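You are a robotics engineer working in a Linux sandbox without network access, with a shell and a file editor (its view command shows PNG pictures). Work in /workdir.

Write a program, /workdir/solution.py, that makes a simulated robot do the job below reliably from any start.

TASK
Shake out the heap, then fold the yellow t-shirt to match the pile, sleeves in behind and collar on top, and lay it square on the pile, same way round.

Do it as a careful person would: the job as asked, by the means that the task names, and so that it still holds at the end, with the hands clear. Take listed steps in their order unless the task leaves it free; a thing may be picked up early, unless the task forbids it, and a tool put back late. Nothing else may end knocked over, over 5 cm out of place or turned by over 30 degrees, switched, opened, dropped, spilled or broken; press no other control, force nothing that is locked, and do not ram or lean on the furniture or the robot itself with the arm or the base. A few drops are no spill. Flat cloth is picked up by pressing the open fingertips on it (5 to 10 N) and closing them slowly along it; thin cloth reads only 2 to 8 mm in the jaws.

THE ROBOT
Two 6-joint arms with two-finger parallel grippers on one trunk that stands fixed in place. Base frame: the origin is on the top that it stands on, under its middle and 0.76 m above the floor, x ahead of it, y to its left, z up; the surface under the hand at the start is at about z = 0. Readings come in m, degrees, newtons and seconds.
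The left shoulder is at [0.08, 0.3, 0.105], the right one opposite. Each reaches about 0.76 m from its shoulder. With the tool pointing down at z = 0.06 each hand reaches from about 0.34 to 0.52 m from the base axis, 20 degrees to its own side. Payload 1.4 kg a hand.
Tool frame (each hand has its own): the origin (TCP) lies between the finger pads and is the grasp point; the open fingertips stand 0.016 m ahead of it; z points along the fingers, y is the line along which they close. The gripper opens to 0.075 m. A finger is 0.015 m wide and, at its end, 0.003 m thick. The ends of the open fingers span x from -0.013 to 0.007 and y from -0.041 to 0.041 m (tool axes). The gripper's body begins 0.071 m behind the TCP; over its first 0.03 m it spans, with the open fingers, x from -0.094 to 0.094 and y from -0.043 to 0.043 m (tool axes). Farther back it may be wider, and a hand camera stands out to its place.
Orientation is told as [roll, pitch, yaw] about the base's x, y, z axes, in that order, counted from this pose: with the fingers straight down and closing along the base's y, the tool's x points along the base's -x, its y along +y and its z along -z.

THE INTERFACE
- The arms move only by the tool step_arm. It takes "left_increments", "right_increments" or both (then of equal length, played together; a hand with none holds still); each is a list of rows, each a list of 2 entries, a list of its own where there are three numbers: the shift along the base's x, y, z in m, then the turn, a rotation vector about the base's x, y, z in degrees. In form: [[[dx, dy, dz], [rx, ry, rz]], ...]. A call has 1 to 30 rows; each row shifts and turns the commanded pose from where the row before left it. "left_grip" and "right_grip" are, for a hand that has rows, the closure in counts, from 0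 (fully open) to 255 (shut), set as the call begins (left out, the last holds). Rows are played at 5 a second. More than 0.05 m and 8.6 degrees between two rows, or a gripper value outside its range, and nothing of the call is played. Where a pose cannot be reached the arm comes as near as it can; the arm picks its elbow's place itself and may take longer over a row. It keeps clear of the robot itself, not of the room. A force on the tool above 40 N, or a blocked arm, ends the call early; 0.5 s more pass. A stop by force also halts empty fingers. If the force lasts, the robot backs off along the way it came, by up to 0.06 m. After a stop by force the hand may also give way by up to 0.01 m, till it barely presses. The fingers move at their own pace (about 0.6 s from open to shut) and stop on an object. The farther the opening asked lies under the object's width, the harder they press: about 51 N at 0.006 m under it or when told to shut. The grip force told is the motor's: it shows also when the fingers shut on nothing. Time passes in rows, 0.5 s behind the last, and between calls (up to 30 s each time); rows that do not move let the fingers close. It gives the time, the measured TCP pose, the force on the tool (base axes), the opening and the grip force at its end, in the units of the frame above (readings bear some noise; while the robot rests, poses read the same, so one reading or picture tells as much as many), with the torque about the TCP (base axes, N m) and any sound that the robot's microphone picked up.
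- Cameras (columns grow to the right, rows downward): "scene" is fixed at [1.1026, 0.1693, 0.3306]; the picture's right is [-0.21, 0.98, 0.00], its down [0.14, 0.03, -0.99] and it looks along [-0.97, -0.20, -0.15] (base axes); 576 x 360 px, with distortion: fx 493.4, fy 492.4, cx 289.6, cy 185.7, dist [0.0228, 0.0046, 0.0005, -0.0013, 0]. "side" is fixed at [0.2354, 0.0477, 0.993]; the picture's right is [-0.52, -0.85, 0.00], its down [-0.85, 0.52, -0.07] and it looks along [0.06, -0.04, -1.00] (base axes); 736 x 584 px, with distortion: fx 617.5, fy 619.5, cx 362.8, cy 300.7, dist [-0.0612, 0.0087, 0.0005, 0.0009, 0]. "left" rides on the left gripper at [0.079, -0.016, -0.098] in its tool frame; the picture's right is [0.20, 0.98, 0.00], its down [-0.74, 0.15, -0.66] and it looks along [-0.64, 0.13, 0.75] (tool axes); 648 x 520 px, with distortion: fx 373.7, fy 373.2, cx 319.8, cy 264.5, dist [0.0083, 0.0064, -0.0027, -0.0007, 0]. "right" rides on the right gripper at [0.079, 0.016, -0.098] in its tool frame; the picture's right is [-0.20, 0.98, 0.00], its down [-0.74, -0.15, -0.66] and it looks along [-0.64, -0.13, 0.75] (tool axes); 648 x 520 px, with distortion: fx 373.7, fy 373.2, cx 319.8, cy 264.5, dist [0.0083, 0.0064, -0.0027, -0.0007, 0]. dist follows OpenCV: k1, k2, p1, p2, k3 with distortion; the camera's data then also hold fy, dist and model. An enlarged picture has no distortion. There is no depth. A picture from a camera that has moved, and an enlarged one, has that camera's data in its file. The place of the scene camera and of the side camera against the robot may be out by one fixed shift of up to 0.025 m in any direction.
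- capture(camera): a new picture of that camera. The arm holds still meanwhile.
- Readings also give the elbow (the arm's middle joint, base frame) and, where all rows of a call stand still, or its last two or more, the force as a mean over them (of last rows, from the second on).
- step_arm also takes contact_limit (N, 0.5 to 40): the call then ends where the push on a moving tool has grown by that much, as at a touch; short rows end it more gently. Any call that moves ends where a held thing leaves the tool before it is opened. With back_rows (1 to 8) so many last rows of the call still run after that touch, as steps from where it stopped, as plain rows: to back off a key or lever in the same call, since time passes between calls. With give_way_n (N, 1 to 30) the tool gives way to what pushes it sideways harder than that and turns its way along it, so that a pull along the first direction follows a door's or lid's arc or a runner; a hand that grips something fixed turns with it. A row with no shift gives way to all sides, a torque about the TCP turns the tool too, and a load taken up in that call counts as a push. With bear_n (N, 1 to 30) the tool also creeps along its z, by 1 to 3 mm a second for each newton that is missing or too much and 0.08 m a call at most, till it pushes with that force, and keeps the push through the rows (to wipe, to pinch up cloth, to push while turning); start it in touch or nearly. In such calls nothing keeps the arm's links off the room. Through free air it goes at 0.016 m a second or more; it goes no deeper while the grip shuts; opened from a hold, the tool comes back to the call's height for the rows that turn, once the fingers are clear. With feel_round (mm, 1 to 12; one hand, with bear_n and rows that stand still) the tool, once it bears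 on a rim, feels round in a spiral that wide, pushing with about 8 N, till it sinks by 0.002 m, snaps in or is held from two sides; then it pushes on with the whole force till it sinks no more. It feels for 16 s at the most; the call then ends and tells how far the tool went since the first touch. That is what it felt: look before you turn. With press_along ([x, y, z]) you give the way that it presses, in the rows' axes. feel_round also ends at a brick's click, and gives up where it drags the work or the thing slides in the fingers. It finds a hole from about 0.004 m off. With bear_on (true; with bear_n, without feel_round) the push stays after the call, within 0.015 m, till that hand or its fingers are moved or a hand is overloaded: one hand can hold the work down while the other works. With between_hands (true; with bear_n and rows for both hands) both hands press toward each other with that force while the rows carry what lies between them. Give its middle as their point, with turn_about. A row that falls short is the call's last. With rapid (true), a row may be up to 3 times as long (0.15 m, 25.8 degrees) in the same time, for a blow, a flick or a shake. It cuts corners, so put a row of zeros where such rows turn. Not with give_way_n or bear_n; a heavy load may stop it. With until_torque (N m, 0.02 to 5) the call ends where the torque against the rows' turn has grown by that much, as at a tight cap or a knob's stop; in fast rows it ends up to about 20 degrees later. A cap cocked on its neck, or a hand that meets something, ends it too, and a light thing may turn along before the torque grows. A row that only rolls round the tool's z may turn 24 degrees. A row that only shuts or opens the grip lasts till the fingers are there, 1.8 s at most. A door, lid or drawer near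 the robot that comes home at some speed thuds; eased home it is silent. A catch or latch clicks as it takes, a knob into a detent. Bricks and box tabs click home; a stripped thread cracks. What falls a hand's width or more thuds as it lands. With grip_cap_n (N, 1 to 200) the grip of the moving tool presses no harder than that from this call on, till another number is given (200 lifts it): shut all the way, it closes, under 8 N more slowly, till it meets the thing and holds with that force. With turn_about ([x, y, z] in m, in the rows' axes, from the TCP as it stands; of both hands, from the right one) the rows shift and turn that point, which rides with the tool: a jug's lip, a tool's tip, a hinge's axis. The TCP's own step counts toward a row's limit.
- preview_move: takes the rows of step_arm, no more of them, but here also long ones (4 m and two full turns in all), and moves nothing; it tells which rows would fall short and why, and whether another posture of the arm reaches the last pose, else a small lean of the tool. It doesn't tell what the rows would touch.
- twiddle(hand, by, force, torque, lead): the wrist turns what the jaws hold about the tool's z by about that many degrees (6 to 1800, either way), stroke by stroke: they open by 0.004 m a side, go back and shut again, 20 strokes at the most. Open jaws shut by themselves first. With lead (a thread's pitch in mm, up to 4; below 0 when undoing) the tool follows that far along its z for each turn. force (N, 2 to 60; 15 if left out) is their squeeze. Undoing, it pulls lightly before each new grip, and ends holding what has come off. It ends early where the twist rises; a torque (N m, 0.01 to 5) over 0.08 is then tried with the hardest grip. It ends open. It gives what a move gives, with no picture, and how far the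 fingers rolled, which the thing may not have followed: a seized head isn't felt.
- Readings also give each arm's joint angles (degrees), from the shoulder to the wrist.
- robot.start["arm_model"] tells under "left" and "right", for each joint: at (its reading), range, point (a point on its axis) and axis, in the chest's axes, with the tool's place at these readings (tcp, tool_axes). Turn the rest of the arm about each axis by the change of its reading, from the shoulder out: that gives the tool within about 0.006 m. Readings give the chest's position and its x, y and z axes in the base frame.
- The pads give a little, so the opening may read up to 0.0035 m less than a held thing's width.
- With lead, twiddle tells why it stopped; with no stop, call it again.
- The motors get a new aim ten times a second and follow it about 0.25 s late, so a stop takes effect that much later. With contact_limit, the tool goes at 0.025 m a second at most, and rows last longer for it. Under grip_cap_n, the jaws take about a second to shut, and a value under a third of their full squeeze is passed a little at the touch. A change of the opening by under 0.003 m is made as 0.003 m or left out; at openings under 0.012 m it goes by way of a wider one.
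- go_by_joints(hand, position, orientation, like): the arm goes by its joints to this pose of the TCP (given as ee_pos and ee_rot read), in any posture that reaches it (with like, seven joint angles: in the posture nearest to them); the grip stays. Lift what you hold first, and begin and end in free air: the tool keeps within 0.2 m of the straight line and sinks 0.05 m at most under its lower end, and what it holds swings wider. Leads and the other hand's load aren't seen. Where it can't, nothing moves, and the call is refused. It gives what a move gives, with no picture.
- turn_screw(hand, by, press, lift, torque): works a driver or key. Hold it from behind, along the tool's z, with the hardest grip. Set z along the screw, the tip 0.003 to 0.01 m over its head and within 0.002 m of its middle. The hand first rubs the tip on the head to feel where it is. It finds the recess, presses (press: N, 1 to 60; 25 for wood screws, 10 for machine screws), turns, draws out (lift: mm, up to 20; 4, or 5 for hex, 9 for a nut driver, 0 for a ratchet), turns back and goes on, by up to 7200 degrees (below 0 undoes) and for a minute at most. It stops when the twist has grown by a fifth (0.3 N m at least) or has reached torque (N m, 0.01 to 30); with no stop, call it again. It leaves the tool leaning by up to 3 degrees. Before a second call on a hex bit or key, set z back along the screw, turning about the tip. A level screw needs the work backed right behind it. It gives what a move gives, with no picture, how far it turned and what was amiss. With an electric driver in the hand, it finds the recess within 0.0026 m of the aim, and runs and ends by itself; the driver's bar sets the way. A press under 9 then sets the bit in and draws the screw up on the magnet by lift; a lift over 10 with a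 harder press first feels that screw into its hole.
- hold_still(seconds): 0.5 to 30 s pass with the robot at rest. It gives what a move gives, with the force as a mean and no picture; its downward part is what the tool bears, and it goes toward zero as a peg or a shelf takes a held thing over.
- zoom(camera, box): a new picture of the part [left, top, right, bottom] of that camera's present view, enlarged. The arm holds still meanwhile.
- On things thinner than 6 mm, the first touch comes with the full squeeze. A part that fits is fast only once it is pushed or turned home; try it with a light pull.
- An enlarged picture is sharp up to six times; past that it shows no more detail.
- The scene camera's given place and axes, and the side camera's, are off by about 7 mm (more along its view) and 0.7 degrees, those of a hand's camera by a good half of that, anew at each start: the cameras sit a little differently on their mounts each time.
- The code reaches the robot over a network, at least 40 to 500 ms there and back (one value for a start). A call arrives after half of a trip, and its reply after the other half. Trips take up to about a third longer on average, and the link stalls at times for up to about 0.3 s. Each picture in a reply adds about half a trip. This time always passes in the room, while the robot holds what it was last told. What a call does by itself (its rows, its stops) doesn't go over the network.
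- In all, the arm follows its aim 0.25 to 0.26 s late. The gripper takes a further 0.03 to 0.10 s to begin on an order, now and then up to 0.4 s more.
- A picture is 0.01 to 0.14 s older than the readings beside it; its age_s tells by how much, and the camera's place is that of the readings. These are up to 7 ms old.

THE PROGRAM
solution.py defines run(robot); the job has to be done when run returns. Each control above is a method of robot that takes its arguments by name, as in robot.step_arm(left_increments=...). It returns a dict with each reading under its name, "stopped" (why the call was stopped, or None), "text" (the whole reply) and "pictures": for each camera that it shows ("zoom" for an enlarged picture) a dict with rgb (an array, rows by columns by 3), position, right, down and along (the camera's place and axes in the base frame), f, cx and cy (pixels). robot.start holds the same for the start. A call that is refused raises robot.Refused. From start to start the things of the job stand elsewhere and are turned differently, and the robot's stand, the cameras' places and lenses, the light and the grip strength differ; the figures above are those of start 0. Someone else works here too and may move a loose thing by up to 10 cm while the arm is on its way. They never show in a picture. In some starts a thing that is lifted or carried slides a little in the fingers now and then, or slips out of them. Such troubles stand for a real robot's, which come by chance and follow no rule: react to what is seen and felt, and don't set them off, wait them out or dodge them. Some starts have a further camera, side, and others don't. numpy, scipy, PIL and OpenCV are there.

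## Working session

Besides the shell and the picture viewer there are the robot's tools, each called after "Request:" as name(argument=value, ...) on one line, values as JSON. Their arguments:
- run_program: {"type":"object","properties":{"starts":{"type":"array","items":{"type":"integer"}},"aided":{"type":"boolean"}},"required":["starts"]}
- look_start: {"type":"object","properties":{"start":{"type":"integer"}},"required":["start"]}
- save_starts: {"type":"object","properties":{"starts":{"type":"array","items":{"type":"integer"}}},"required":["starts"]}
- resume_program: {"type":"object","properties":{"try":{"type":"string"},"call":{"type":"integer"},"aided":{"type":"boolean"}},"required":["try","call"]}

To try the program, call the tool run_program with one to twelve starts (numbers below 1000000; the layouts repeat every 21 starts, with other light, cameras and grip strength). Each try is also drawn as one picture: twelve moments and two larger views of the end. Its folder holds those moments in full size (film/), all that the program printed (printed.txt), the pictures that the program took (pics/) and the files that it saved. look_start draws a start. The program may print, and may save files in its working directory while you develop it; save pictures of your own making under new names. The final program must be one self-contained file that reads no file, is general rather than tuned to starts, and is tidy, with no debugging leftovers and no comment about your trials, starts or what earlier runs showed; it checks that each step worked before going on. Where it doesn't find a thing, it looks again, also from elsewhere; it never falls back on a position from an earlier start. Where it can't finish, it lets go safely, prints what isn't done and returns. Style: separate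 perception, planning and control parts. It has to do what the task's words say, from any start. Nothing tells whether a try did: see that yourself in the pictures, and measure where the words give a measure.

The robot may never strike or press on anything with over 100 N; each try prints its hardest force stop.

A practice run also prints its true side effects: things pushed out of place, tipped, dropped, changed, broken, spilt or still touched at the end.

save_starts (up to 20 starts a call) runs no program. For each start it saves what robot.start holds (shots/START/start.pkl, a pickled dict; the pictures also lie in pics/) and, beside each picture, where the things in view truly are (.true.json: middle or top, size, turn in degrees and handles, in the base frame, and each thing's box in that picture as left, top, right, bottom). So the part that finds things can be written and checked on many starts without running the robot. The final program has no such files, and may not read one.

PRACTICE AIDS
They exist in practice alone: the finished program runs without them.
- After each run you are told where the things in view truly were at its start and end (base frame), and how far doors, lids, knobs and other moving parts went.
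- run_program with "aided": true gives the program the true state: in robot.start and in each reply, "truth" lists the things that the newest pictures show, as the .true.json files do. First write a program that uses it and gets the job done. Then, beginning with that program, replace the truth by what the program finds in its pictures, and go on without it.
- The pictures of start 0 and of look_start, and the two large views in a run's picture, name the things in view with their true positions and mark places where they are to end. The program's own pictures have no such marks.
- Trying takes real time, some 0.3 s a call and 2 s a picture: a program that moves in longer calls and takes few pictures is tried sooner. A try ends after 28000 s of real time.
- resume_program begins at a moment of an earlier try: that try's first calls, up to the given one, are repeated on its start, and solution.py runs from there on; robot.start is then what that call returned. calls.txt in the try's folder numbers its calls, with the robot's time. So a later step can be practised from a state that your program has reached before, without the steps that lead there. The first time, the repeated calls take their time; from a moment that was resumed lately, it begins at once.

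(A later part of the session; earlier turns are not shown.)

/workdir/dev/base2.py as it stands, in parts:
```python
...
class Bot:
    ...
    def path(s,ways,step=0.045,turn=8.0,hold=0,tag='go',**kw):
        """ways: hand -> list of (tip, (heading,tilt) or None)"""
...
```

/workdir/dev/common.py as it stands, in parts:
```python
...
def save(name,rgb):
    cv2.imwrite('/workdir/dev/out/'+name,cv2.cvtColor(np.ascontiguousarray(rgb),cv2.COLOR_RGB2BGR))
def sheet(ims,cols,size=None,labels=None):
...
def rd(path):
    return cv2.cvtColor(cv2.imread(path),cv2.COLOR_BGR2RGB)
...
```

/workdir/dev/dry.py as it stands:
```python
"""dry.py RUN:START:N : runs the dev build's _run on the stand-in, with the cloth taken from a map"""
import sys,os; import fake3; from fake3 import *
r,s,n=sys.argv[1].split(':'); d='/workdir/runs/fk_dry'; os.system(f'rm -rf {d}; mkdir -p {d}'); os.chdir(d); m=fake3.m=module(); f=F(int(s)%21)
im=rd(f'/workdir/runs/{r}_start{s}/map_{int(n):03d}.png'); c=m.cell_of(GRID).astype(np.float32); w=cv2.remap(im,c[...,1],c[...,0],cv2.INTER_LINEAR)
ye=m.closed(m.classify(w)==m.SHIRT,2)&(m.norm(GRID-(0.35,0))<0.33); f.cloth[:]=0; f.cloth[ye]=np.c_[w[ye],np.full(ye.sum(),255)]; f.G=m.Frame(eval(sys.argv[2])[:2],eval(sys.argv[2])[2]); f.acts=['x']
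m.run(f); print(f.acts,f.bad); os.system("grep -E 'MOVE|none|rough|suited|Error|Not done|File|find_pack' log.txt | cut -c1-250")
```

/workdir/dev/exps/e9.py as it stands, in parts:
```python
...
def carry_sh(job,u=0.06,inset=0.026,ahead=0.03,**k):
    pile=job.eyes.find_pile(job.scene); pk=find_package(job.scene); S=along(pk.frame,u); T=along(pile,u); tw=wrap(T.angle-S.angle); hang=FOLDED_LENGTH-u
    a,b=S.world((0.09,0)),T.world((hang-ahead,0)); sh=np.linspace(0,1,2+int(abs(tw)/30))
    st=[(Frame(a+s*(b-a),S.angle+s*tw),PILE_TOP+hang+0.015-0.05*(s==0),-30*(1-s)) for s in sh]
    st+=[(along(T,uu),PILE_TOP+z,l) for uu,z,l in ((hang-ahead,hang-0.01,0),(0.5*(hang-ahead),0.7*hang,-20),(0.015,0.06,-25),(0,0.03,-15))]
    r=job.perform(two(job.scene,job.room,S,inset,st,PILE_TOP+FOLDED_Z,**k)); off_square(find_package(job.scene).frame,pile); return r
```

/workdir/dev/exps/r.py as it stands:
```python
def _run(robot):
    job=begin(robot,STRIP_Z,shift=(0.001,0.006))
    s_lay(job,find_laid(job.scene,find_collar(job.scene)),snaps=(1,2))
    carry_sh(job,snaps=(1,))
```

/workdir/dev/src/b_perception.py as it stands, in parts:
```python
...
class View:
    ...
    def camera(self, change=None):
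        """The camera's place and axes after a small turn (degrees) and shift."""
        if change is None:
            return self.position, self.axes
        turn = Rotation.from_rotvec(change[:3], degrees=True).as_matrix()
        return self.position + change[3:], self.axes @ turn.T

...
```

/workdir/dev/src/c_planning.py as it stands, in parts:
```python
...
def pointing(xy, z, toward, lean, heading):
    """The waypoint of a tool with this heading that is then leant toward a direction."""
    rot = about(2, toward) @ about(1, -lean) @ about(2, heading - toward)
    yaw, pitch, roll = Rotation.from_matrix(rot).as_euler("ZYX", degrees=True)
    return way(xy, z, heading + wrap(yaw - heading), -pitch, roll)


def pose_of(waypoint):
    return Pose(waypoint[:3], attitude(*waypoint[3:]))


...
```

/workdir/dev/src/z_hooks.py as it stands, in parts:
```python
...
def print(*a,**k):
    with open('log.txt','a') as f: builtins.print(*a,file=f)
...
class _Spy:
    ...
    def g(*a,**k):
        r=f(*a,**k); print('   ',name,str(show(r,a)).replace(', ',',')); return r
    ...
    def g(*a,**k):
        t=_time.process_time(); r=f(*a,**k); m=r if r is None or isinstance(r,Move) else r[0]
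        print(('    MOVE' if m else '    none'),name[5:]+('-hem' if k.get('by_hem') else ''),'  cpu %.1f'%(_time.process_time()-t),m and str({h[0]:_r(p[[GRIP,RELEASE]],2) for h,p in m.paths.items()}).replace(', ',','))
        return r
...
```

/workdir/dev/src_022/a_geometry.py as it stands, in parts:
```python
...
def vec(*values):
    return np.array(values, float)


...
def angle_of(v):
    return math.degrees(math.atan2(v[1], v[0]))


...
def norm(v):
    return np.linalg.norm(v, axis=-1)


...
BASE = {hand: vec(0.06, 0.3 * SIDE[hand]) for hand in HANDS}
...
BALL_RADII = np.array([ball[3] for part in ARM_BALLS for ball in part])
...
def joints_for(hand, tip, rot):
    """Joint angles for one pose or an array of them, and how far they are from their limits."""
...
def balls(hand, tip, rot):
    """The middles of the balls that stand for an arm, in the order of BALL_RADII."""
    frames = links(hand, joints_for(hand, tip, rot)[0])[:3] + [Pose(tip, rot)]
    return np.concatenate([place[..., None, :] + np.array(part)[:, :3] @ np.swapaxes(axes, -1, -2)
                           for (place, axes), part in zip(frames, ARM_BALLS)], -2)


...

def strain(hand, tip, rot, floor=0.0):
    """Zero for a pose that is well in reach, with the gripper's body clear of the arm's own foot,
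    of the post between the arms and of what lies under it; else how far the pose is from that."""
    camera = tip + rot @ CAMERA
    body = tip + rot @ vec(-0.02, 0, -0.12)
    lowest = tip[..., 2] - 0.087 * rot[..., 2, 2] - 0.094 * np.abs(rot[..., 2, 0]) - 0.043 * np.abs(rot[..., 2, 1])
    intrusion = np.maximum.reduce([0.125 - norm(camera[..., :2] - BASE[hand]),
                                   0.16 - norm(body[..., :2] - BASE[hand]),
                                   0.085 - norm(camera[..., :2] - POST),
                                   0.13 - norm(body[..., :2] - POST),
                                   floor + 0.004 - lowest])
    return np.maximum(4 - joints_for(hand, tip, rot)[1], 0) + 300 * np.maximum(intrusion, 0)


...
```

```bash
cd /workdir/dev; cat plib.py; cat layouts.py | head -20; cat > t15.py <<'EOF'
import sys; sys.path.insert(0,'/workdir/dev')
from plib import *
# left hand near its foot: which leans are feasible (joint limits only), closing along t (heading 0) or along u (heading +-90)
for heading in (0,90,-90):
  for r,z in ((0.15,0.2),(0.18,0.2),(0.21,0.2),(0.15,0.16),(0.18,0.16)):
    print('heading',heading,'r',r,'z',z)
    for sp in (0,15,30,45,60):
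        row=''
        for lean in range(-40,61,10):
            v=vec(lean,-sp); w=pointing((0.06+r,0.33),z,angle_of(v),norm(v),heading); p=pose_of(w)
            q,m=joints_for('left',*p); B=balls('left',*p); g=B[-11:]; a=B[:12]
            gap=(norm(g[:,None]-a[None])-BALL_RADII[-11:,None]-BALL_RADII[:12]).min()
            row+=' %4d/%3d'%(m,gap*1000)
        print('   sp',sp,row)
EOF
python3 t15.py | head -64
```

```text
import sys,glob,json,time
sys.path.insert(0,'/workdir/dev')
from common import *
for f in sorted(glob.glob('/workdir/dev/src/[a-e]_*.py')): exec(compile(open(f).read(),f,'exec'))
def canvas(scene,z=0.004):
    im=np.zeros(MAP_SHAPE+(3,),np.uint8); best=np.zeros(MAP_SHAPE)
    for v in scene.views:
        m=np.where(v.laid(v.labels,z)==UNSEEN,0,v.steepness()+(v.name=='side')); b=m>best
        im[b]=v.laid(v.rgb,z,True)[b]; best[b]=m[b]
    return im
def dots(im,pts,c,r=1):
    for p in np.atleast_2d(pts):
        q=cell_of(p[:2]); cv2.circle(im,(int(round(q[1])),int(round(q[0]))),r,c,-1)
def crop(im,xr,yr):
    a=cell_of((xr[0],yr[0])).astype(int); b=cell_of((xr[1],yr[1])).astype(int)
    a=np.maximum(a,0); return np.ascontiguousarray(im[a[0]:b[0],a[1]:b[1]][::-1,::-1])
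PAL=np.array([[0,0,0],[150,90,40],[200,200,200],[255,220,0],[0,80,255],[0,160,0]],np.uint8)
from common import *
def layout(s):
    T={}
    for k in (s,s+21):
        if k<40:
            for c in ('scene','side','left','right'):
                for t in truth(k,c): T[t['name']]=t
    if 'water carafe' in T: a=T['water carafe']['yaw']-180; c=np.array(T['water carafe']['centre'][:2]); ref=np.array([0.66,0.378])
    elif 'fruit bowl' in T: a=T['fruit bowl']['yaw']-180; c=np.array(T['fruit bowl']['centre'][:2]); ref=np.array([0.605,0.553])
    else: return None,T
    a=np.radians(a); R=np.array([[np.cos(a),-np.sin(a)],[np.sin(a),np.cos(a)]])
    return (np.array([[-0.078,-0.616],[0.722,-0.616],[0.722,0.69],[-0.078,0.69]])-ref)@R.T+c,T
if __name__=='__main__':
    for s in range(21):
        p,T=layout(s); b=T.get('folded blue t-shirt')
        print(s,None if p is None else p.round(2).tolist(),b and (b['centre'][:2],(b['yaw']+90)%360),T.get('glass',{}).get('centre'))
heading 0 r 0.15 z 0.2
   sp 0   -30/ 11  -26/ 19  -21/ 29  -16/ 34  -10/ 43   -4/ 46    1/ 51    8/ 49   13/ 49  -99/ 51  -99/ 42
   sp 15   -32/  8  -28/ 16  -23/ 27  -18/ 38  -13/ 45   -8/ 49   -3/ 51    0/ 49    1/ 46   -2/ 42  -14/ 36
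   sp 30   -34/  9  -31/ 16  -27/ 28  -23/ 34  -19/ 38  -15/ 41  -12/ 43  -11/ 43  -12/ 41  -17/ 34  -27/ 24
   sp 45   -37/ 12  -34/ 19  -31/ 25  -28/ 28  -26/ 30  -23/ 32  -22/ 32  -22/ 31  -24/ 28  -29/ 23  -35/ 16
   sp 60   -41/ 15  -39/ 17  -36/ 19  -34/ 21  -33/ 22  -31/ 23  -31/ 23  -32/ 21  -34/ 18  -38/ 14  -42/ 10
heading 0 r 0.18 z 0.2
   sp 0   -33/  4  -28/ 16  -22/ 27  -15/ 39   -8/ 49   -1/ 56    5/ 56   12/ 56   19/ 56   26/ 55  -99/ 52
   sp 15   -34/  0  -29/ 13  -24/ 25  -18/ 40  -12/ 46   -5/ 52    0/ 52    6/ 50   11/ 49   14/ 46   15/ 41
   sp 30   -37/  2  -32/ 11  -28/ 23  -22/ 35  -17/ 40  -12/ 44   -7/ 47   -3/ 45   -1/ 43   -1/ 39   -5/ 36
   sp 45   -40/  5  -36/ 12  -32/ 24  -28/ 28  -24/ 31  -20/ 34  -17/ 37  -15/ 37  -15/ 36  -18/ 32  -25/ 25
   sp 60   -44/  7  -41/ 14  -38/ 17  -35/ 20  -32/ 22  -30/ 24  -28/ 25  -28/ 24  -29/ 22  -33/ 17  -39/ 10
heading 0 r 0.21 z 0.2
   sp 0   -37/ -6  -30/ 11  -23/ 24  -16/ 42   -8/ 50    0/ 56    7/ 56   16/ 56   24/ 57   31/ 56   21/ 56
   sp 15   -38/-11  -32/  8  -26/ 20  -18/ 39  -11/ 47   -3/ 52    3/ 52   11/ 51   18/ 50   26/ 48   30/ 46
   sp 30   -41/-11  -35/  6  -29/ 18  -23/ 34  -16/ 40  -10/ 46   -3/ 47    2/ 46    8/ 44   13/ 41   18/ 38
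   sp 45   -44/ -5  -39/  4  -34/ 16  -29/ 27  -23/ 32  -18/ 37  -13/ 40   -9/ 41   -6/ 39   -4/ 36   -6/ 33
   sp 60   -48/  0  -44/  5  -40/ 15  -36/ 19  -32/ 22  -28/ 25  -25/ 27  -23/ 28  -24/ 27  -27/ 22  -35/ 13
heading 0 r 0.15 z 0.16
   sp 0   -21/ 24  -17/ 27  -12/ 34   -6/ 37   -1/ 39    4/ 40    9/ 36   14/ 37   19/ 42  -99/ 50  -99/ 43
   sp 15   -23/ 26  -18/ 32  -14/ 39   -9/ 42   -4/ 45    0/ 45    4/ 42    7/ 44    8/ 47    4/ 43   -7/ 38
   sp 30   -25/ 27  -22/ 36  -18/ 40  -14/ 44  -10/ 47   -6/ 47   -4/ 44   -3/ 44   -4/ 43   -9/ 39  -18/ 33
   sp 45   -29/ 28  -26/ 31  -22/ 34  -19/ 37  -16/ 39  -14/ 41  -13/ 41  -13/ 40  -15/ 37  -19/ 32  -25/ 26
   sp 60   -33/ 23  -30/ 26  -28/ 28  -26/ 30  -24/ 31  -22/ 32  -22/ 32  -23/ 30  -25/ 28  -28/ 24  -32/ 20
heading 0 r 0.18 z 0.16
   sp 0   -24/ 23  -18/ 32  -12/ 39   -6/ 47    0/ 50    6/ 52   13/ 49   19/ 51   26/ 56   21/ 55  -99/ 52
   sp 15   -25/ 20  -20/ 33  -14/ 41   -9/ 49   -2/ 53    3/ 53    8/ 52   14/ 51   18/ 49   21/ 46   22/ 42
   sp 30   -28/ 19  -23/ 33  -18/ 39  -13/ 44   -8/ 49   -3/ 49    1/ 48    4/ 46    7/ 43    7/ 40    3/ 36
   sp 45   -32/ 21  -28/ 29  -23/ 33  -19/ 37  -15/ 41  -11/ 43   -8/ 44   -6/ 42   -6/ 39   -9/ 37  -15/ 34
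   sp 60   -36/ 20  -33/ 23  -29/ 26  -26/ 29  -23/ 31  -21/ 33  -19/ 34  -19/ 33  -20/ 31  -24/ 26  -30/ 20
heading 90 r 0.15 z 0.2
   sp 0   -34/ 23  -29/ 28  -24/ 34  -18/ 40  -11/ 47   -6/ 52    0/ 54    2/ 52    2/ 48   -2/ 43  -13/  5
   sp 15   -34/ 23  -30/ 28  -25/ 33  -20/ 38  -15/ 43  -10/ 47   -7/ 50   -5/ 48   -6/ 45   -9/ 32  -15/  1
   sp 30   -35/ 22  -31/ 26  -27/ 30  -23/ 35  -19/ 38  -16/ 41  -13/ 42  -12/ 42  -13/ 41  -15/ 20  -19/ -6
   sp 45   -36/ 21  -33/ 24  -30/ 27  -26/ 30  -23/ 33  -21/ 35  -19/ 34  -18/ 32  -19/ 24  -20/  8  -23/-17
   sp 60   -38/ 19  -35/ 22  -32/ 24  -30/ 24  -27/ 20  -26/ 17  -24/ 17  -24/ 20  -24/  7  -25/ -5  -27/-30
heading 90 r 0.18 z 0.2
   sp 0   -36/ 20  -30/ 27  -24/ 34  -17/ 41  -10/ 48   -3/ 55    3/ 55    9/ 53   14/ 51   16/ 47   16/ 42
   sp 15   -36/ 21  -31/ 27  -25/ 33  -19/ 39  -13/ 45   -7/ 50   -2/ 51    2/ 49    5/ 46    6/ 43    5/ 39
   sp 30   -37/ 20  -32/ 25  -27/ 30  -22/ 35  -17/ 40  -12/ 44   -8/ 47   -5/ 45   -4/ 43   -3/ 40   -5/ 30
   sp 45   -38/ 18  -34/ 22  -30/ 27  -26/ 31  -22/ 34  -18/ 37  -15/ 39  -13/ 40  -12/ 40  -13/ 32  -15/  8
   sp 60   -40/ 16  -37/ 20  -33/ 23  -30/ 26  -27/ 27  -24/ 24  -22/ 23  -21/ 24  -21/ 25  -22/ 10  -26/-12
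heading 90 r 0.21 z 0.2
   sp 0   -40/ 17  -32/ 25  -25/ 33  -17/ 41   -9/ 49    0/ 55    7/ 55   14/ 55   22/ 53   29/ 51   23/ 48
   sp 15   -40/ 17  -33/ 24  -26/ 32  -19/ 39  -11/ 46   -4/ 52    2/ 51    8/ 50   14/ 48   20/ 45   27/ 42
   sp 30   -40/ 16  -34/ 23  -28/ 29  -22/ 35  -16/ 41  -10/ 47   -4/ 47    0/ 46    5/ 43   10/ 40   14/ 37
   sp 45   -41/ 15  -36/ 20  -31/ 25  -26/ 30  -21/ 35  -16/ 39  -11/ 43   -8/ 42   -4/ 40   -2/ 37   -2/ 34
   sp 60   -43/ 13  -39/ 17  -35/ 21  -31/ 25  -27/ 28  -23/ 31  -20/ 31  -17/ 31  -16/ 33  -17/ 29  -22/  8
heading 90 r 0.15 z 0.16
   sp 0   -25/ 32  -20/ 38  -14/ 44   -9/ 49   -3/ 55    2/ 55    6/ 54    9/ 52    9/ 48    4/ 34   -6/ -2
   sp 15   -25/ 32  -20/ 37  -15/ 42  -11/ 47   -6/ 52   -2/ 52    0/ 51    2/ 49    1/ 46   -1/ 20   -6/ -6
   sp 30   -26/ 31  -22/ 36  -18/ 40  -14/ 44  -10/ 47   -7/ 50   -4/ 48   -3/ 46   -4/ 29   -5/  7   -9/-13
   sp 45   -28/ 30  -24/ 33  -21/ 37  -17/ 40  -14/ 42  -12/ 44  -10/ 45   -9/ 33   -9/ 13  -10/ -5  -12/-20
   sp 60   -30/ 28  -27/ 30  -24/ 33  -21/ 36  -18/ 38  -16/ 39  -15/ 33  -14/ 18  -14/ -1  -15/-19  -17/-29
heading 90 r 0.18 z 0.16
   sp 0   -27/ 30  -21/ 37  -14/ 44   -8/ 50   -1/ 56    5/ 56   11/ 55   16/ 54   21/ 52   23/ 48   22/ 43
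   sp 15   -27/ 30  -22/ 36  -16/ 42  -10/ 48   -4/ 53    1/ 53    6/ 51   10/ 49   13/ 47   14/ 43   14/ 36
   sp 30   -28/ 29  -23/ 34  -18/ 39  -13/ 44   -8/ 49   -3/ 50    0/ 48    3/ 46    5/ 44    5/ 41    4/ 19
   sp 45   -30/ 27  -26/ 31  -21/ 36  -17/ 40  -13/ 43   -9/ 46   -6/ 46   -4/ 44   -3/ 39   -3/ 20   -5/  2
   sp 60   -32/ 25  -29/ 28  -25/ 32  -21/ 35  -18/ 37  -15/ 40  -13/ 41  -11/ 38  -11/ 18  -12/  0  -16/-11
heading -90 r 0.15 z 0.2
   sp 0   -35/ 22  -30/ 28  -25/ 33  -19/ 39  -13/ 45   -6/ 51    0/ 56  -99/ 56  -99/ 55  -99/ 49  -99/-20
   sp 15   -38/ 19  -33/ 24  -28/ 30  -22/ 35  -17/ 41  -11/ 46   -6/ 51  -99/ 50  -99/ 46  -99/ 32  -99/  7
   sp 30   -41/ 15  -37/ 19  -33/ 24  -28/ 28  -24/ 32  -21/ 35  -19/ 37  -29/ 35  -47/ 29  -52/ 19  -99/ 10Exception ignored on flushing sys.stdout:
BrokenPipeError: [Errno 32] Broken pipe
```

```bash
cd /workdir/dev; cp -r src src_024; python3 - <<'EOF'
p='src/a_geometry.py'; s=open(p).read()
s=s.replace('''    intrusion = np.maximum.reduce([0.125 - norm(camera[..., :2] - BASE[hand]),
                                   0.16 - norm(body[..., :2] - BASE[hand]),
''','''    intrusion = np.maximum.reduce([0.125 - from_foot(hand, camera), 0.16 - from_foot(hand, body),
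''')
s=s.replace('''def strain(hand, tip''','''def from_foot(hand, point):
    return np.hypot(norm(point[..., :2] - BASE[hand]), np.maximum(point[..., 2] - 0.09, 0))


def strain(hand, tip''')
open(p,'w').write(s)
p='exps/e9.py'; s=open(p).read()
s=s.replace("PILE_TOP+hang+0.015-0.05*(s==0),-30*(1-s))","PILE_TOP+hang+0.015-0.05*(s==0),-30)").replace("((hang-ahead,hang-0.01,0),(0.5*(hang-ahead),0.7*hang,-20),(0.015,0.06,-25),(0,0.03,-15))","((hang-ahead,hang-0.01,-30),(0.5*(hang-ahead),0.7*hang,-30),(0.015,0.06,-25),(0,0.03,-15))")
open(p,'w').write(s)
EOF
python3 build.py exps/e9.py exps/r.py; python3 dry.py 023:47:65 "(0.556,0.014,-178)"
```

```text
    rough [7.1144, 22.013, 22.8873] [18.0, 18.0, 1.0, 1.0, 11.0, 10.0, 2.0, 1.0, 1.0]
    suited (['left','right'],2.2662)
    suited (['left','right'],14.198)
    MOVE two {'l': [[0.5,0.08,0.0,4.78,7.32,-0.2],[0.48,0.08,0.03,2.33,14.63,-15.27]],'r': [[0.5,-0.04,0.0,11.82,41.4,-0.02],[0.49,-0.04,0.03,1.93,15.88,15.77]]}
    find_package [([0.517,0.02],-177.9),0.2202,0.1845,0.0008,True]
    rough [3.9631, 15.6559, 25.4525] [14.0, 14.0, 1.0, 3.0, 0.0, 0.0, 0.0, 0.0]
    suited (['left','right'],4.1739)
    suited (['left','right'],8.035)
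    MOVE two {'l': [[0.45,0.08,0.0,12.89,-2.75,-0.38],[0.32,0.39,0.07,21.17,14.92,-10.23]],'r': [[0.46,-0.05,0.0,-0.12,19.36,0.49],[0.36,0.27,0.07,9.46,34.31,33.31]]}
    find_package [([0.395,0.346],-159.8),0.2187,0.1834,0.0006,True]
['x', 'halve([0.53, 0.01], -178)', 'carry([-0.002, -0.002], 0)'] []
```

Request:
resume_program(try="023_start47", call=65, aided=true)

```text
start 47: the program ran to its end; ended at 175 s after 38 calls; force stops 0; side effects: none; picture: runs/025_start47/film.png
truly, at the start (base frame, m): yellow t-shirt middle [0.229, 0.043, 0.033], its own corners (two of the hem, then the upper outer ends) [[0.153, 0.037, 0.002], [0.206, 0.045, 0.001], [0.267, -0.055, 0.001], [0.172, 0.115, 0.001]], the middle of its top edge [0.304, 0.012, 0.003], 18% lying open; folded blue t-shirt middle [0.299, 0.301, 0.031], turned -70.0 degrees; folded green t-shirt middle [0.301, 0.296, 0.01], turned -73.0 degrees; water carafe middle [0.66, 0.378, 0.105], turned 180.0 degrees; glass middle [0.657, 0.221, 0.045], turned -178.0 degrees; orange middle [0.57, 0.563, 0.038], turned -177.0 degrees; fruit bowl middle [0.605, 0.553, 0.036], turned -180.0 degrees; apple middle [0.642, 0.554, 0.037], turned -179.0 degrees
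truly, at the end (base frame, m): yellow t-shirt middle [0.233, 0.206, 0.046], its own corners (two of the hem, then the upper outer ends) [[0.342, 0.185, 0.002], [0.341, 0.152, 0.035], [0.243, 0.289, 0.044], [0.257, 0.098, 0.007]], the middle of its top edge [0.216, 0.295, 0.043], 21% lying open; folded blue t-shirt middle [0.299, 0.301, 0.031], turned -70.0 degrees; folded green t-shirt middle [0.301, 0.296, 0.01], turned -73.0 degrees; water carafe middle [0.66, 0.378, 0.105], turned 180.0 degrees; glass middle [0.657, 0.221, 0.045], turned -178.0 degrees
```

```bash
cd /workdir/dev; python3 ex.py 025 "(0.1,0.66,-0.14,0.42)"
```

```text
    LOOK 3 views 1 area 0.0700 centre [0.353, 0.008] shift [0.001, 0.006] TRUTH c [0.359, 0.011, 0.009] top 0.041 open 0.48 neck [0.544, 0.019, 0.011] own [[0.186, 0.068, 0.002], [0.168, -0.06, 0.002], [0.443, 0.003, 0.001], [0.458, -0.021, 0.007]]
    find_laid [([0.555,0.015],-178.0),0.3999,[1,-1],{1: 0.0075,-1: 0.0074},{1: -0.0026,-1: -0.002},1.0]
    MOVE two {'l': [[0.51,0.07,0.0,1.95,10.94,-0.18],[0.49,0.07,0.03,2.83,16.86,-14.92]],'r': [[0.51,-0.05,0.0,11.86,40.24,0.2],[0.5,-0.05,0.03,1.16,17.66,14.88]]}
[10] carry   t=131.7 w=121 |l15 [0.506,0.066,0.34] [-25,-67,13] F[-5,3,-6] g0.0061 |r15 [0.497,-0.052,0.342] [21,-65,-5] F[-4,-3,-6] g0.0025
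[11] carry   t=132.8 w=134 |l2 [0.511,0.071,0.359] [-26,-69,14] F[-4,2,-7] g0.0061 |r2 [0.504,-0.048,0.361] [24,-68,-8] F[-5,-4,-8] g0.0025
[13] carry   t=135.6 w=163 |l10 [0.291,0.06,0.193] [-19,-50,6] F[1,1,-3] g0.0061 |r10 [0.289,-0.049,0.202] [19,-50,-3] F[2,3,1] g0.0025
[15] carry   t=138.8 w=201 |l12 [0.495,0.068,0.033] [-15,-18,2] F[-9,1,-2] g0.0061 |r12 [0.492,-0.046,0.042] [15,-19,2] F[-10,-4,-3] g0.0025
    LOOK 19 views 1 area 0.0402 centre [0.416, -0.006] shift [0.0, 0.006] TRUTH c [0.409, 0.003, 0.017] top 0.045 open 0.29 neck [0.522, 0.025, 0.003] own [[0.493, 0.071, 0.002], [0.473, -0.115, 0.019], [0.345, -0.082, 0.014], [0.385, 0.059, 0.023]]
    find_package [([0.406,-0.123],82.1),0.2261,0.2119,0.0071,True]
    MOVE two {'l': [[0.47,-0.06,0.0,-92.1,35.5,-0.58],[0.31,0.36,0.07,21.62,14.92,-10.23]],'r': [[0.34,-0.05,0.0,-80.95,-4.18,1.16],[0.36,0.25,0.07,11.85,32.07,29.0]]}
[27] carry   t=163.2 w=373 |l20 [0.39,0.096,0.21] [-10,-31,-58] F[5,-2,3] g0.0018 |r20 [0.296,0.075,0.21] [49,-7,-64] F[-2,-6,-6] g0.004
[29] carry   t=166.8 w=409 |l24 [0.196,0.268,0.23] [-11,-29,25] F[1,0,1] g0.0017 |r24 [0.24,0.216,0.227] [23,-37,12] F[2,8,4] g0.0037 ## ['left hand out of reach, approached as far as the arm can: row 14 (row 14: joint 4 at its end (1 is at the shoulder); short by 0.011 m and 8.0 degrees)']
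[30] carry   t=167.8 w=415 |l11 [0.196,0.268,0.23] [-11,-29,26] F[0,-1,2] g0.0017 |r11 [0.238,0.216,0.224] [22,-37,13] F[-2,-10,-6] g0.0037 ## ['left hand out of reach, approached as far as the arm can: row 1 (row 1: joint 4 at its end (1 is at the shoulder); short by 0.011 m and 8.0 degrees)']
[31] carry   t=168.6 w=421 |l11 [0.196,0.269,0.229] [-11,-29,26] F[-1,-1,-2] g0.0017 |r11 [0.24,0.216,0.227] [23,-37,12] F[2,9,4] g0.0037 ## ['left hand out of reach, approached as far as the arm can: row 1 (row 1: joint 4 at its end (1 is at the shoulder); short by 0.011 m and 7.0 degrees)']
    LOOK 37 views 1 area 0.0293 centre [0.225, 0.193] shift [-0.001, -0.0] TRUTH c [0.233, 0.206, 0.046] top 0.123 open 0.21 neck [0.216, 0.295, 0.043] own [[0.342, 0.185, 0.002], [0.341, 0.152, 0.035], [0.243, 0.289, 0.044], [0.257, 0.098, 0.007]]
    find_package [([0.258,0.091],102.0),0.2355,0.1748,0.0149,False]
    off_square 0.2758
```

View /workdir/dev/out/m.png

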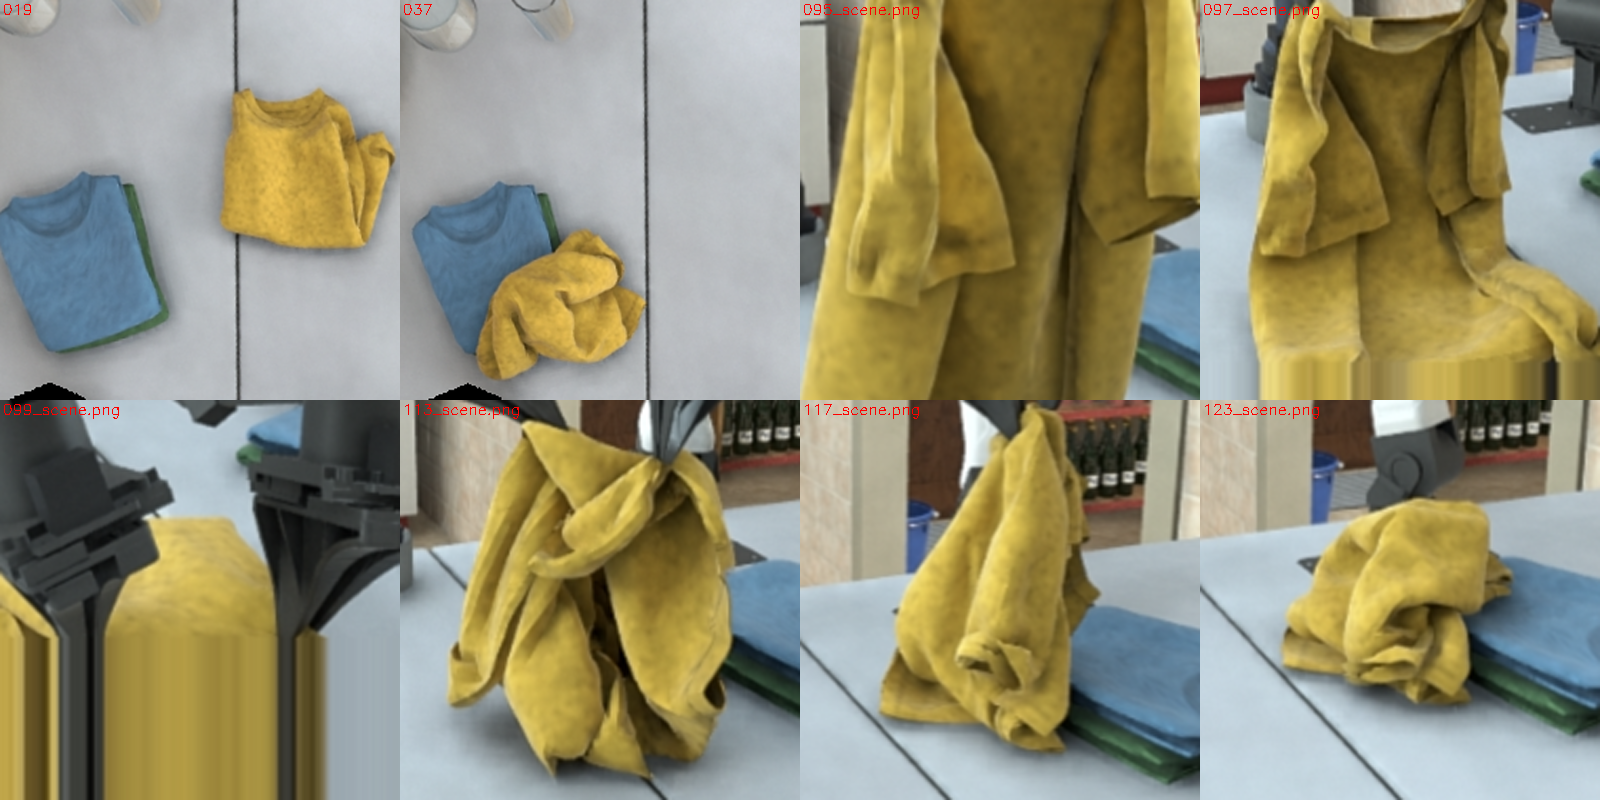

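```bash
cd /workdir/dev; ls ../runs/025_start47/pics | grep scene.png | tail -9; python3 -c "
from common import *
import glob
fs=sorted(glob.glob('../runs/025_start47/pics/*scene.png'))[-6:-3]
ims=[cv2.resize(rd(f)[40:360,100:420],(530,530),interpolation=cv2.INTER_CUBIC) for f in fs]
s=rd('../runs/025_start47/map_003.png'); 
for n in (3,19):
    im=rd('../runs/025_start47/map_%03d.png'%n)[100:350,225:475][::-1,::-1]; ims.append(cv2.resize(im,(530,530),interpolation=cv2.INTER_CUBIC))
im=rd('../runs/023_start47/map_043.png')[100:350,225:475][::-1,::-1]; ims.append(cv2.resize(im,(530,530),interpolation=cv2.INTER_CUBIC))
save('m.png',sheet(ims,3))"
```

```text
095_scene.png
097_scene.png
099_scene.png
113_scene.png
117_scene.png
123_scene.png
```

View /workdir/dev/out/m.png

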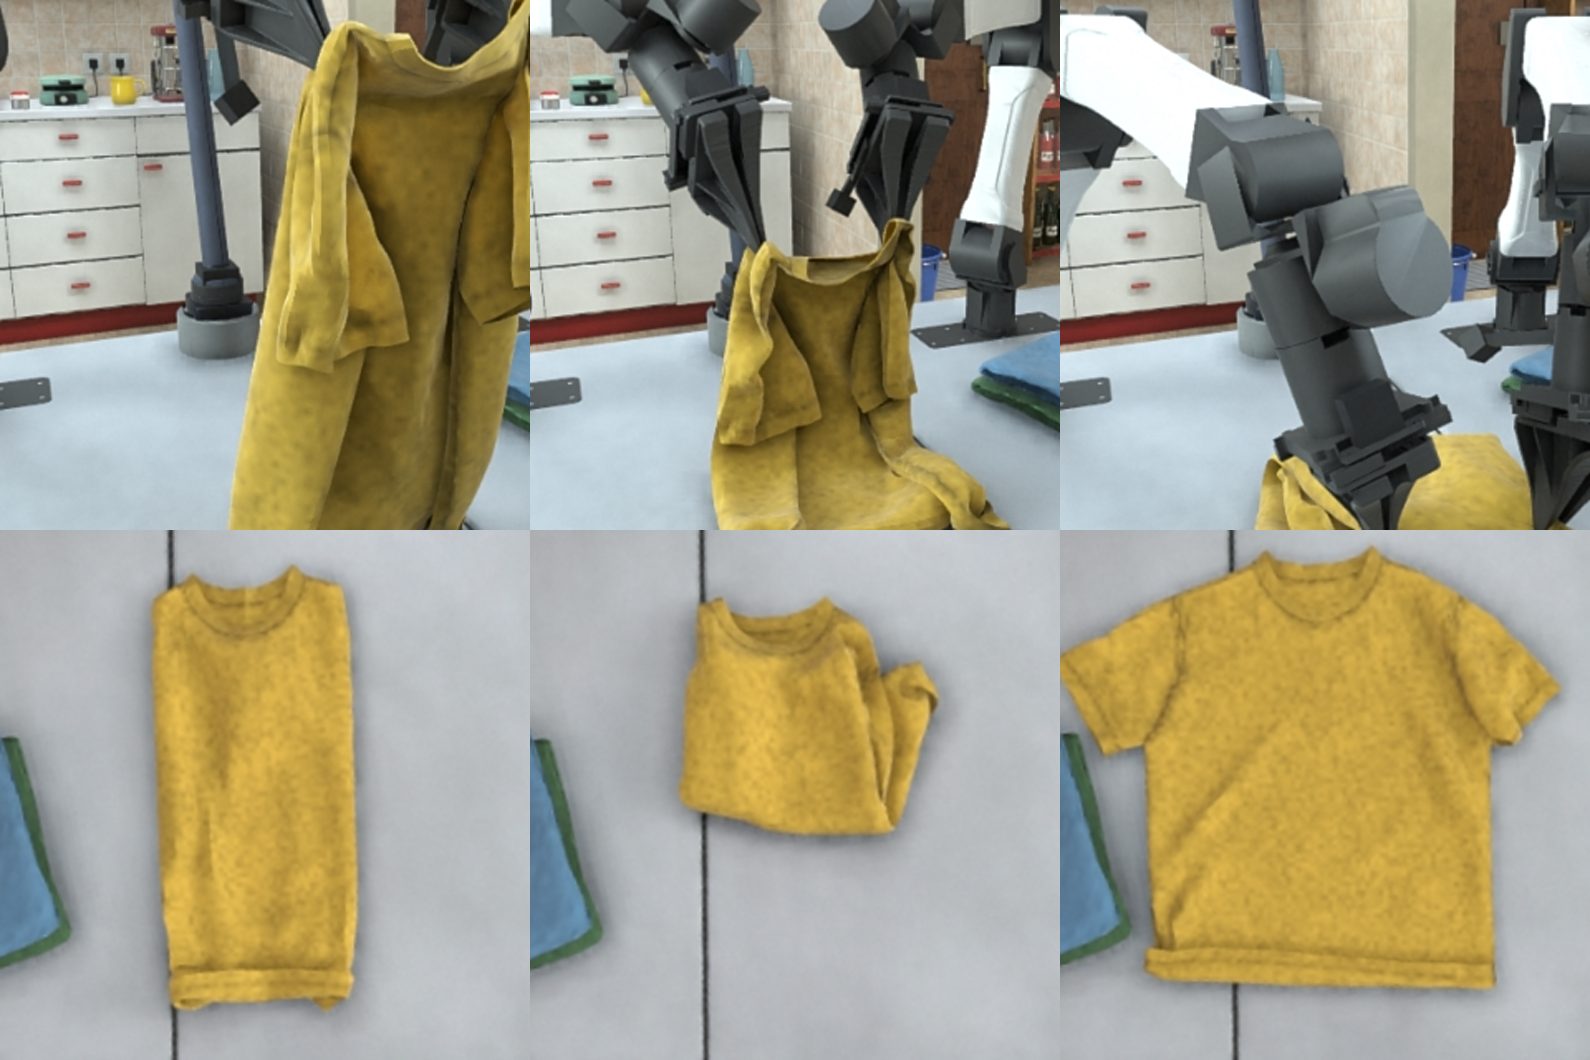

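```bash
cd /workdir/dev; cat exps/e7.py exps/e8.py | cut -c1-200; for r in 016 017 018 020 022; do echo == $r; grep -h LOOK ../runs/${r}_start*/log.txt | sed 's/.*LOOK//; s/views.*TRUTH//' | cut -c1-220; done; ls -d ../runs/01[678]* ../runs/02[02]*; python3 - <<'EOF'
from common import *
import glob
ims=[]
for r in ('016','017','018','020','022'):
    for f in sorted(glob.glob(f'../runs/{r}_start*/map_*.png')):
        im=cv2.resize(rd(f)[80:390,180:490][::-1,::-1],(320,320),interpolation=cv2.INTER_CUBIC); cv2.putText(im,r+':'+f[-7:-4],(2,14),0,0.5,(255,0,0),1); ims.append(im)
save('m.png',sheet(ims,5))
EOF
```

```text
def begin(robot,z=CLOTH_Z,shift=(0,0)):
    job=Job(robot); job.eyes.shift=vec(*shift); job.scene=job.eyes.look(z,survey=True); return job
def _run(robot):
    global TUCK_HEM,QUICK_PINCH
    job=begin(robot,shift=(0.008,0.0))
    laid=find_laid(job.scene,find_collar(job.scene))
    for side,hem,quick in ((1,0.05,0),(-1,0.05,0.008)):
        TUCK_HEM,QUICK_PINCH=hem,quick
        plan=plan_tuck(job.scene,job.room,laid,[side]); job.perform(plan[0])
        laid=find_laid(job.scene,find_collar(job.scene,plan[1]))
def begin(robot,z=CLOTH_Z,shift=(0,0)):
    job=Job(robot); job.eyes.shift=vec(*shift); job.scene=job.eyes.look(z,survey=True); return job
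_carry=Arms.carry
def _carry2(self,paths):
    if not SNAP: return _carry(self,paths)
    z=next(iter(paths.values()))[:,2]; top=int(np.flatnonzero(z>z.max()-0.004)[-1])+1
    _carry(self,{h:p[:top] for h,p in paths.items()}); self.robot.capture('scene'); self.robot.capture('side')
    return _carry(self,{h:p[top:] for h,p in paths.items()})
Arms.carry=_carry2
SNAP=True
def _run(robot):
    job=begin(robot,STRIP_Z,shift=SHIFT)
    laid=find_laid(job.scene,find_collar(job.scene))
    job.halve(laid); find_package(job.scene)
SHIFT=(0.001,0.006)
== 016
 1  c [0.345, -0.043, 0.006] top 0.027 open 0.85 neck [0.152, -0.037, 0.002]
 17  c [0.347, -0.051, 0.006] top 0.025 open 0.7 neck [0.154, -0.029, 0.002]
 33  c [0.348, -0.032, 0.008] top 0.025 open 0.53 neck [0.16, -0.041, 0.002]
 49  c [0.312, -0.032, 0.016] top 0.043 open 0.29 neck [0.203, -0.038, 0.002]
== 017
 1  c [0.312, -0.032, 0.016] top 0.043 open 0.29 neck [0.203, -0.038, 0.002]
 15  c [0.376, 0.258, 0.053] top 0.076 open 0.29 neck [0.319, 0.179, 0.041]
== 018
 1  c [0.328, -0.043, 0.006] top 0.031 open 0.82 neck [0.23, -0.045, 0.003]
 18  c [0.319, -0.057, 0.008] top 0.033 open 0.72 neck [0.511, -0.055, 0.004]
== 020
 1  c [0.312, -0.032, 0.016] top 0.043 open 0.29 neck [0.203, -0.038, 0.002]
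 15  c [0.329, 0.256, 0.054] top 0.087 open 0.28 neck [0.227, 0.288, 0.038]
== 022
 3  c [0.364, -0.015, 0.005] top 0.027 open 0.83 neck [0.558, -0.033, 0.004] own [[0.209, 0.149, 0.009], [0.202, -0.162, 0.016], [0.401, -0.165, 0.001], [0.496, 0.207, 0.006]]
 15  c [0.357, -0.029, 0.007] top 0.032 open 0.68 neck [0.546, -0.07, 0.009] own [[0.199, 0.108, 0.012], [0.214, -0.105, 0.002], [0.432, -0.048, 0.011], [0.478, 0.172, 0.01]]
 26  c [0.355, -0.013, 0.007] top 0.031 open 0.67 neck [0.542, -0.056, 0.004] own [[0.176, 0.136, 0.021], [0.213, -0.097, 0.002], [0.429, -0.039, 0.009], [0.478, 0.173, 0.003]]
../runs/016_start2
../runs/017_start2
../runs/018_start6
../runs/020_start2
../runs/022_start5
```

View /workdir/dev/out/m.png

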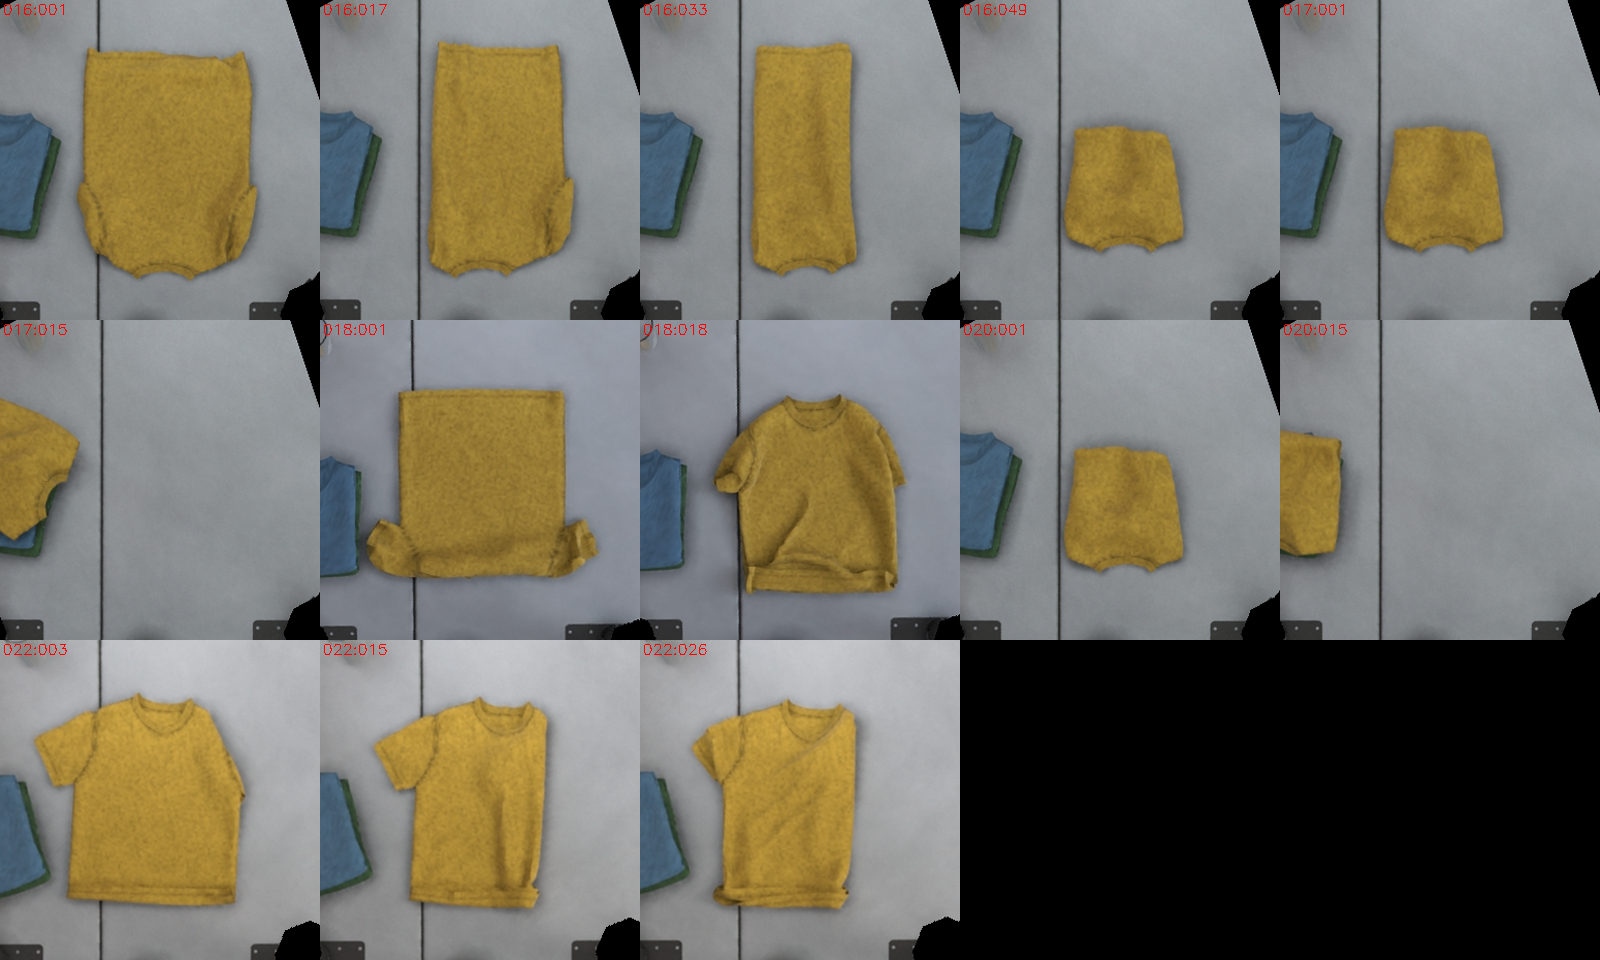

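```bash
cd /workdir/dev; grep -n "TUCK_HEM\|HEM_TURN\|QUICK" src_021/*.py ../runs/021_start5/solution.py | head; grep -h "^variant" ../runs/021_start*/log.txt | cut -c1-100; python3 story.py 021 all 160 "(0.08,0.66,-0.33,0.33)" "slice(2,10)"
```

```text
src_021/c_planning.py:17:HEM_TURN, HEM_SLACK, END_TILT = 0, -0.004, -15
src_021/c_planning.py:222:    opening, turn, slack = (0.034, HEM_TURN, HEM_SLACK) if by_hem else (0.04, 0, 0.01)
../runs/021_start5/solution.py:783:HEM_TURN, HEM_SLACK, END_TILT = 0, -0.004, -15
../runs/021_start5/solution.py:988:    opening, turn, slack = (0.034, HEM_TURN, HEM_SLACK) if by_hem else (0.04, 0, 0.01)
../runs/021_start5/solution.py:1569:VARIANTS={'[0.3995, 0.2964, 0.1119][0.3991, -0.2961, 0.1189][-0.2986, -0.6528, 0.3217]': {'MAX_T': 230, 'HEM_TURN': 0}, '[0.398, 0.296, 0.1067][0.3998, -0.296, 0.1166][-0.0588, -0.7382, 0.449]': {'MAX_T': 230, 'HEM_TURN': 45, 'HALF_LIFT': 0.18, 'HALF_BACK': 0.18, 'HALF_TRAVEL': 0.12}, '[0.3988, 0.2964, 0.1124][0.3986, -0.2961, 0.1188][-0.1911, -0.7163, 0.3293]': {'MAX_T': 230, 'HEM_TURN': 80, 'TUCK_LIFT': 0.14, 'TUCK_ONWARD': 0.012}, '[0.398, 0.2959, 0.109][0.3985, -0.2963, 0.1188][1.302, -0.0312, 0.411]': {'MAX_T': 230, 'HEM_TURN': 0, 'HALF_LIFT': 0.18, 'HALF_BACK': 0.18, 'HALF_TRAVEL': 0.12, 'TUCK_LIFT': 0.14, 'TUCK_ONWARD': 0.012}, '[0.3992, 0.2962, 0.1044][0.3987, -0.296, 0.1187][-0.1058, -0.7415, 0.3887]': {'MAX_T': 230, 'HEM_TURN': 45}, '[0.3975, 0.2962, 0.112][0.3988, -0.2965, 0.1188][0.9517, -0.0781, 0.3565]': {'MAX_T': 230, 'HEM_TURN': 80, 'HALF_LIFT': 0.18, 'HALF_BACK': 0.18, 'HALF_TRAVEL': 0.12}, '[0.3951, 0.2964, 0.1166][0.3995, -0.2962, 0.1192][1.1026, 0.1693, 0.3306]': {'MAX_T': 230, 'HEM_TURN': 0, 'TUCK_LIFT': 0.14, 'TUCK_ONWARD': 0.012}, '[0.3998, 0.2964, 0.1046][0.3994, -0.2965, 0.1188][-0.1814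, 0.5977, 0.3221]': {'MAX_T': 230, 'HEM_TURN': 45, 'HALF_LIFT': 0.18, 'HALF_BACK': 0.18, 'HALF_TRAVEL': 0.12, 'TUCK_LIFT': 0.14, 'TUCK_ONWARD': 0.012}, '[0.3984, 0.2962, 0.1116][0.3984, -0.2961, 0.1178][1.0972, -0.0696, 0.433]': {'MAX_T': 230, 'HEM_TURN': 80}, '[0.3982, 0.2962, 0.1122][0.3987, -0.2966, 0.119][-0.1987, 0.5791, 0.5163]': {'MAX_T': 230, 'HEM_TURN': 0, 'HALF_LIFT': 0.18, 'HALF_BACK': 0.18, 'HALF_TRAVEL': 0.12}, '[0.3973, 0.2963, 0.1121][0.3984, -0.2963, 0.119][1.0826, -0.0522, 0.477]': {'MAX_T': 230, 'HEM_TURN': 45, 'TUCK_LIFT': 0.14, 'TUCK_ONWARD': 0.012}, '[0.3932, 0.2963, 0.115][0.3992, -0.296, 0.1192][1.0708, -0.1303, 0.4771]': {'MAX_T': 230, 'HEM_TURN': 80, 'HALF_LIFT': 0.18, 'HALF_BACK': 0.18, 'HALF_TRAVEL': 0.12, 'TUCK_LIFT': 0.14, 'TUCK_ONWARD': 0.012}}
variant {'MAX_T': 230, 'HEM_TURN': 0, 'TUCK_LIFT': 0.14, 'TUCK_ONWARD': 0.012} /workdir/runs/021_sta
variant {'MAX_T': 230, 'HEM_TURN': 45} /workdir/runs/021_start10
variant {'MAX_T': 230, 'HEM_TURN': 80} /workdir/runs/021_start11
variant {'MAX_T': 230, 'HEM_TURN': 0, 'HALF_LIFT': 0.18, 'HALF_BACK': 0.18, 'HALF_TRAVEL': 0.12} /wo
variant {'MAX_T': 230, 'HEM_TURN': 45, 'TUCK_LIFT': 0.14, 'TUCK_ONWARD': 0.012} /workdir/runs/021_st
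variant {'MAX_T': 230, 'HEM_TURN': 80, 'HALF_LIFT': 0.18, 'HALF_BACK': 0.18, 'HALF_TRAVEL': 0.12, 'T
variant {'MAX_T': 230, 'HEM_TURN': 80, 'HALF_LIFT': 0.18, 'HALF_BACK': 0.18, 'HALF_TRAVEL': 0.12} /w
variant {'MAX_T': 230, 'HEM_TURN': 0} /workdir/runs/021_start2
variant {'MAX_T': 230, 'HEM_TURN': 45, 'HALF_LIFT': 0.18, 'HALF_BACK': 0.18, 'HALF_TRAVEL': 0.12} /w
variant {'MAX_T': 230, 'HEM_TURN': 80, 'TUCK_LIFT': 0.14, 'TUCK_ONWARD': 0.012} /workdir/runs/021_st
variant {'MAX_T': 230, 'HEM_TURN': 0, 'HALF_LIFT': 0.18, 'HALF_BACK': 0.18, 'HALF_TRAVEL': 0.12, 'TU
variant {'MAX_T': 230, 'HEM_TURN': 45, 'HALF_LIFT': 0.18, 'HALF_BACK': 0.18, 'HALF_TRAVEL': 0.12, 'T
(1680, 1600, 3)
```

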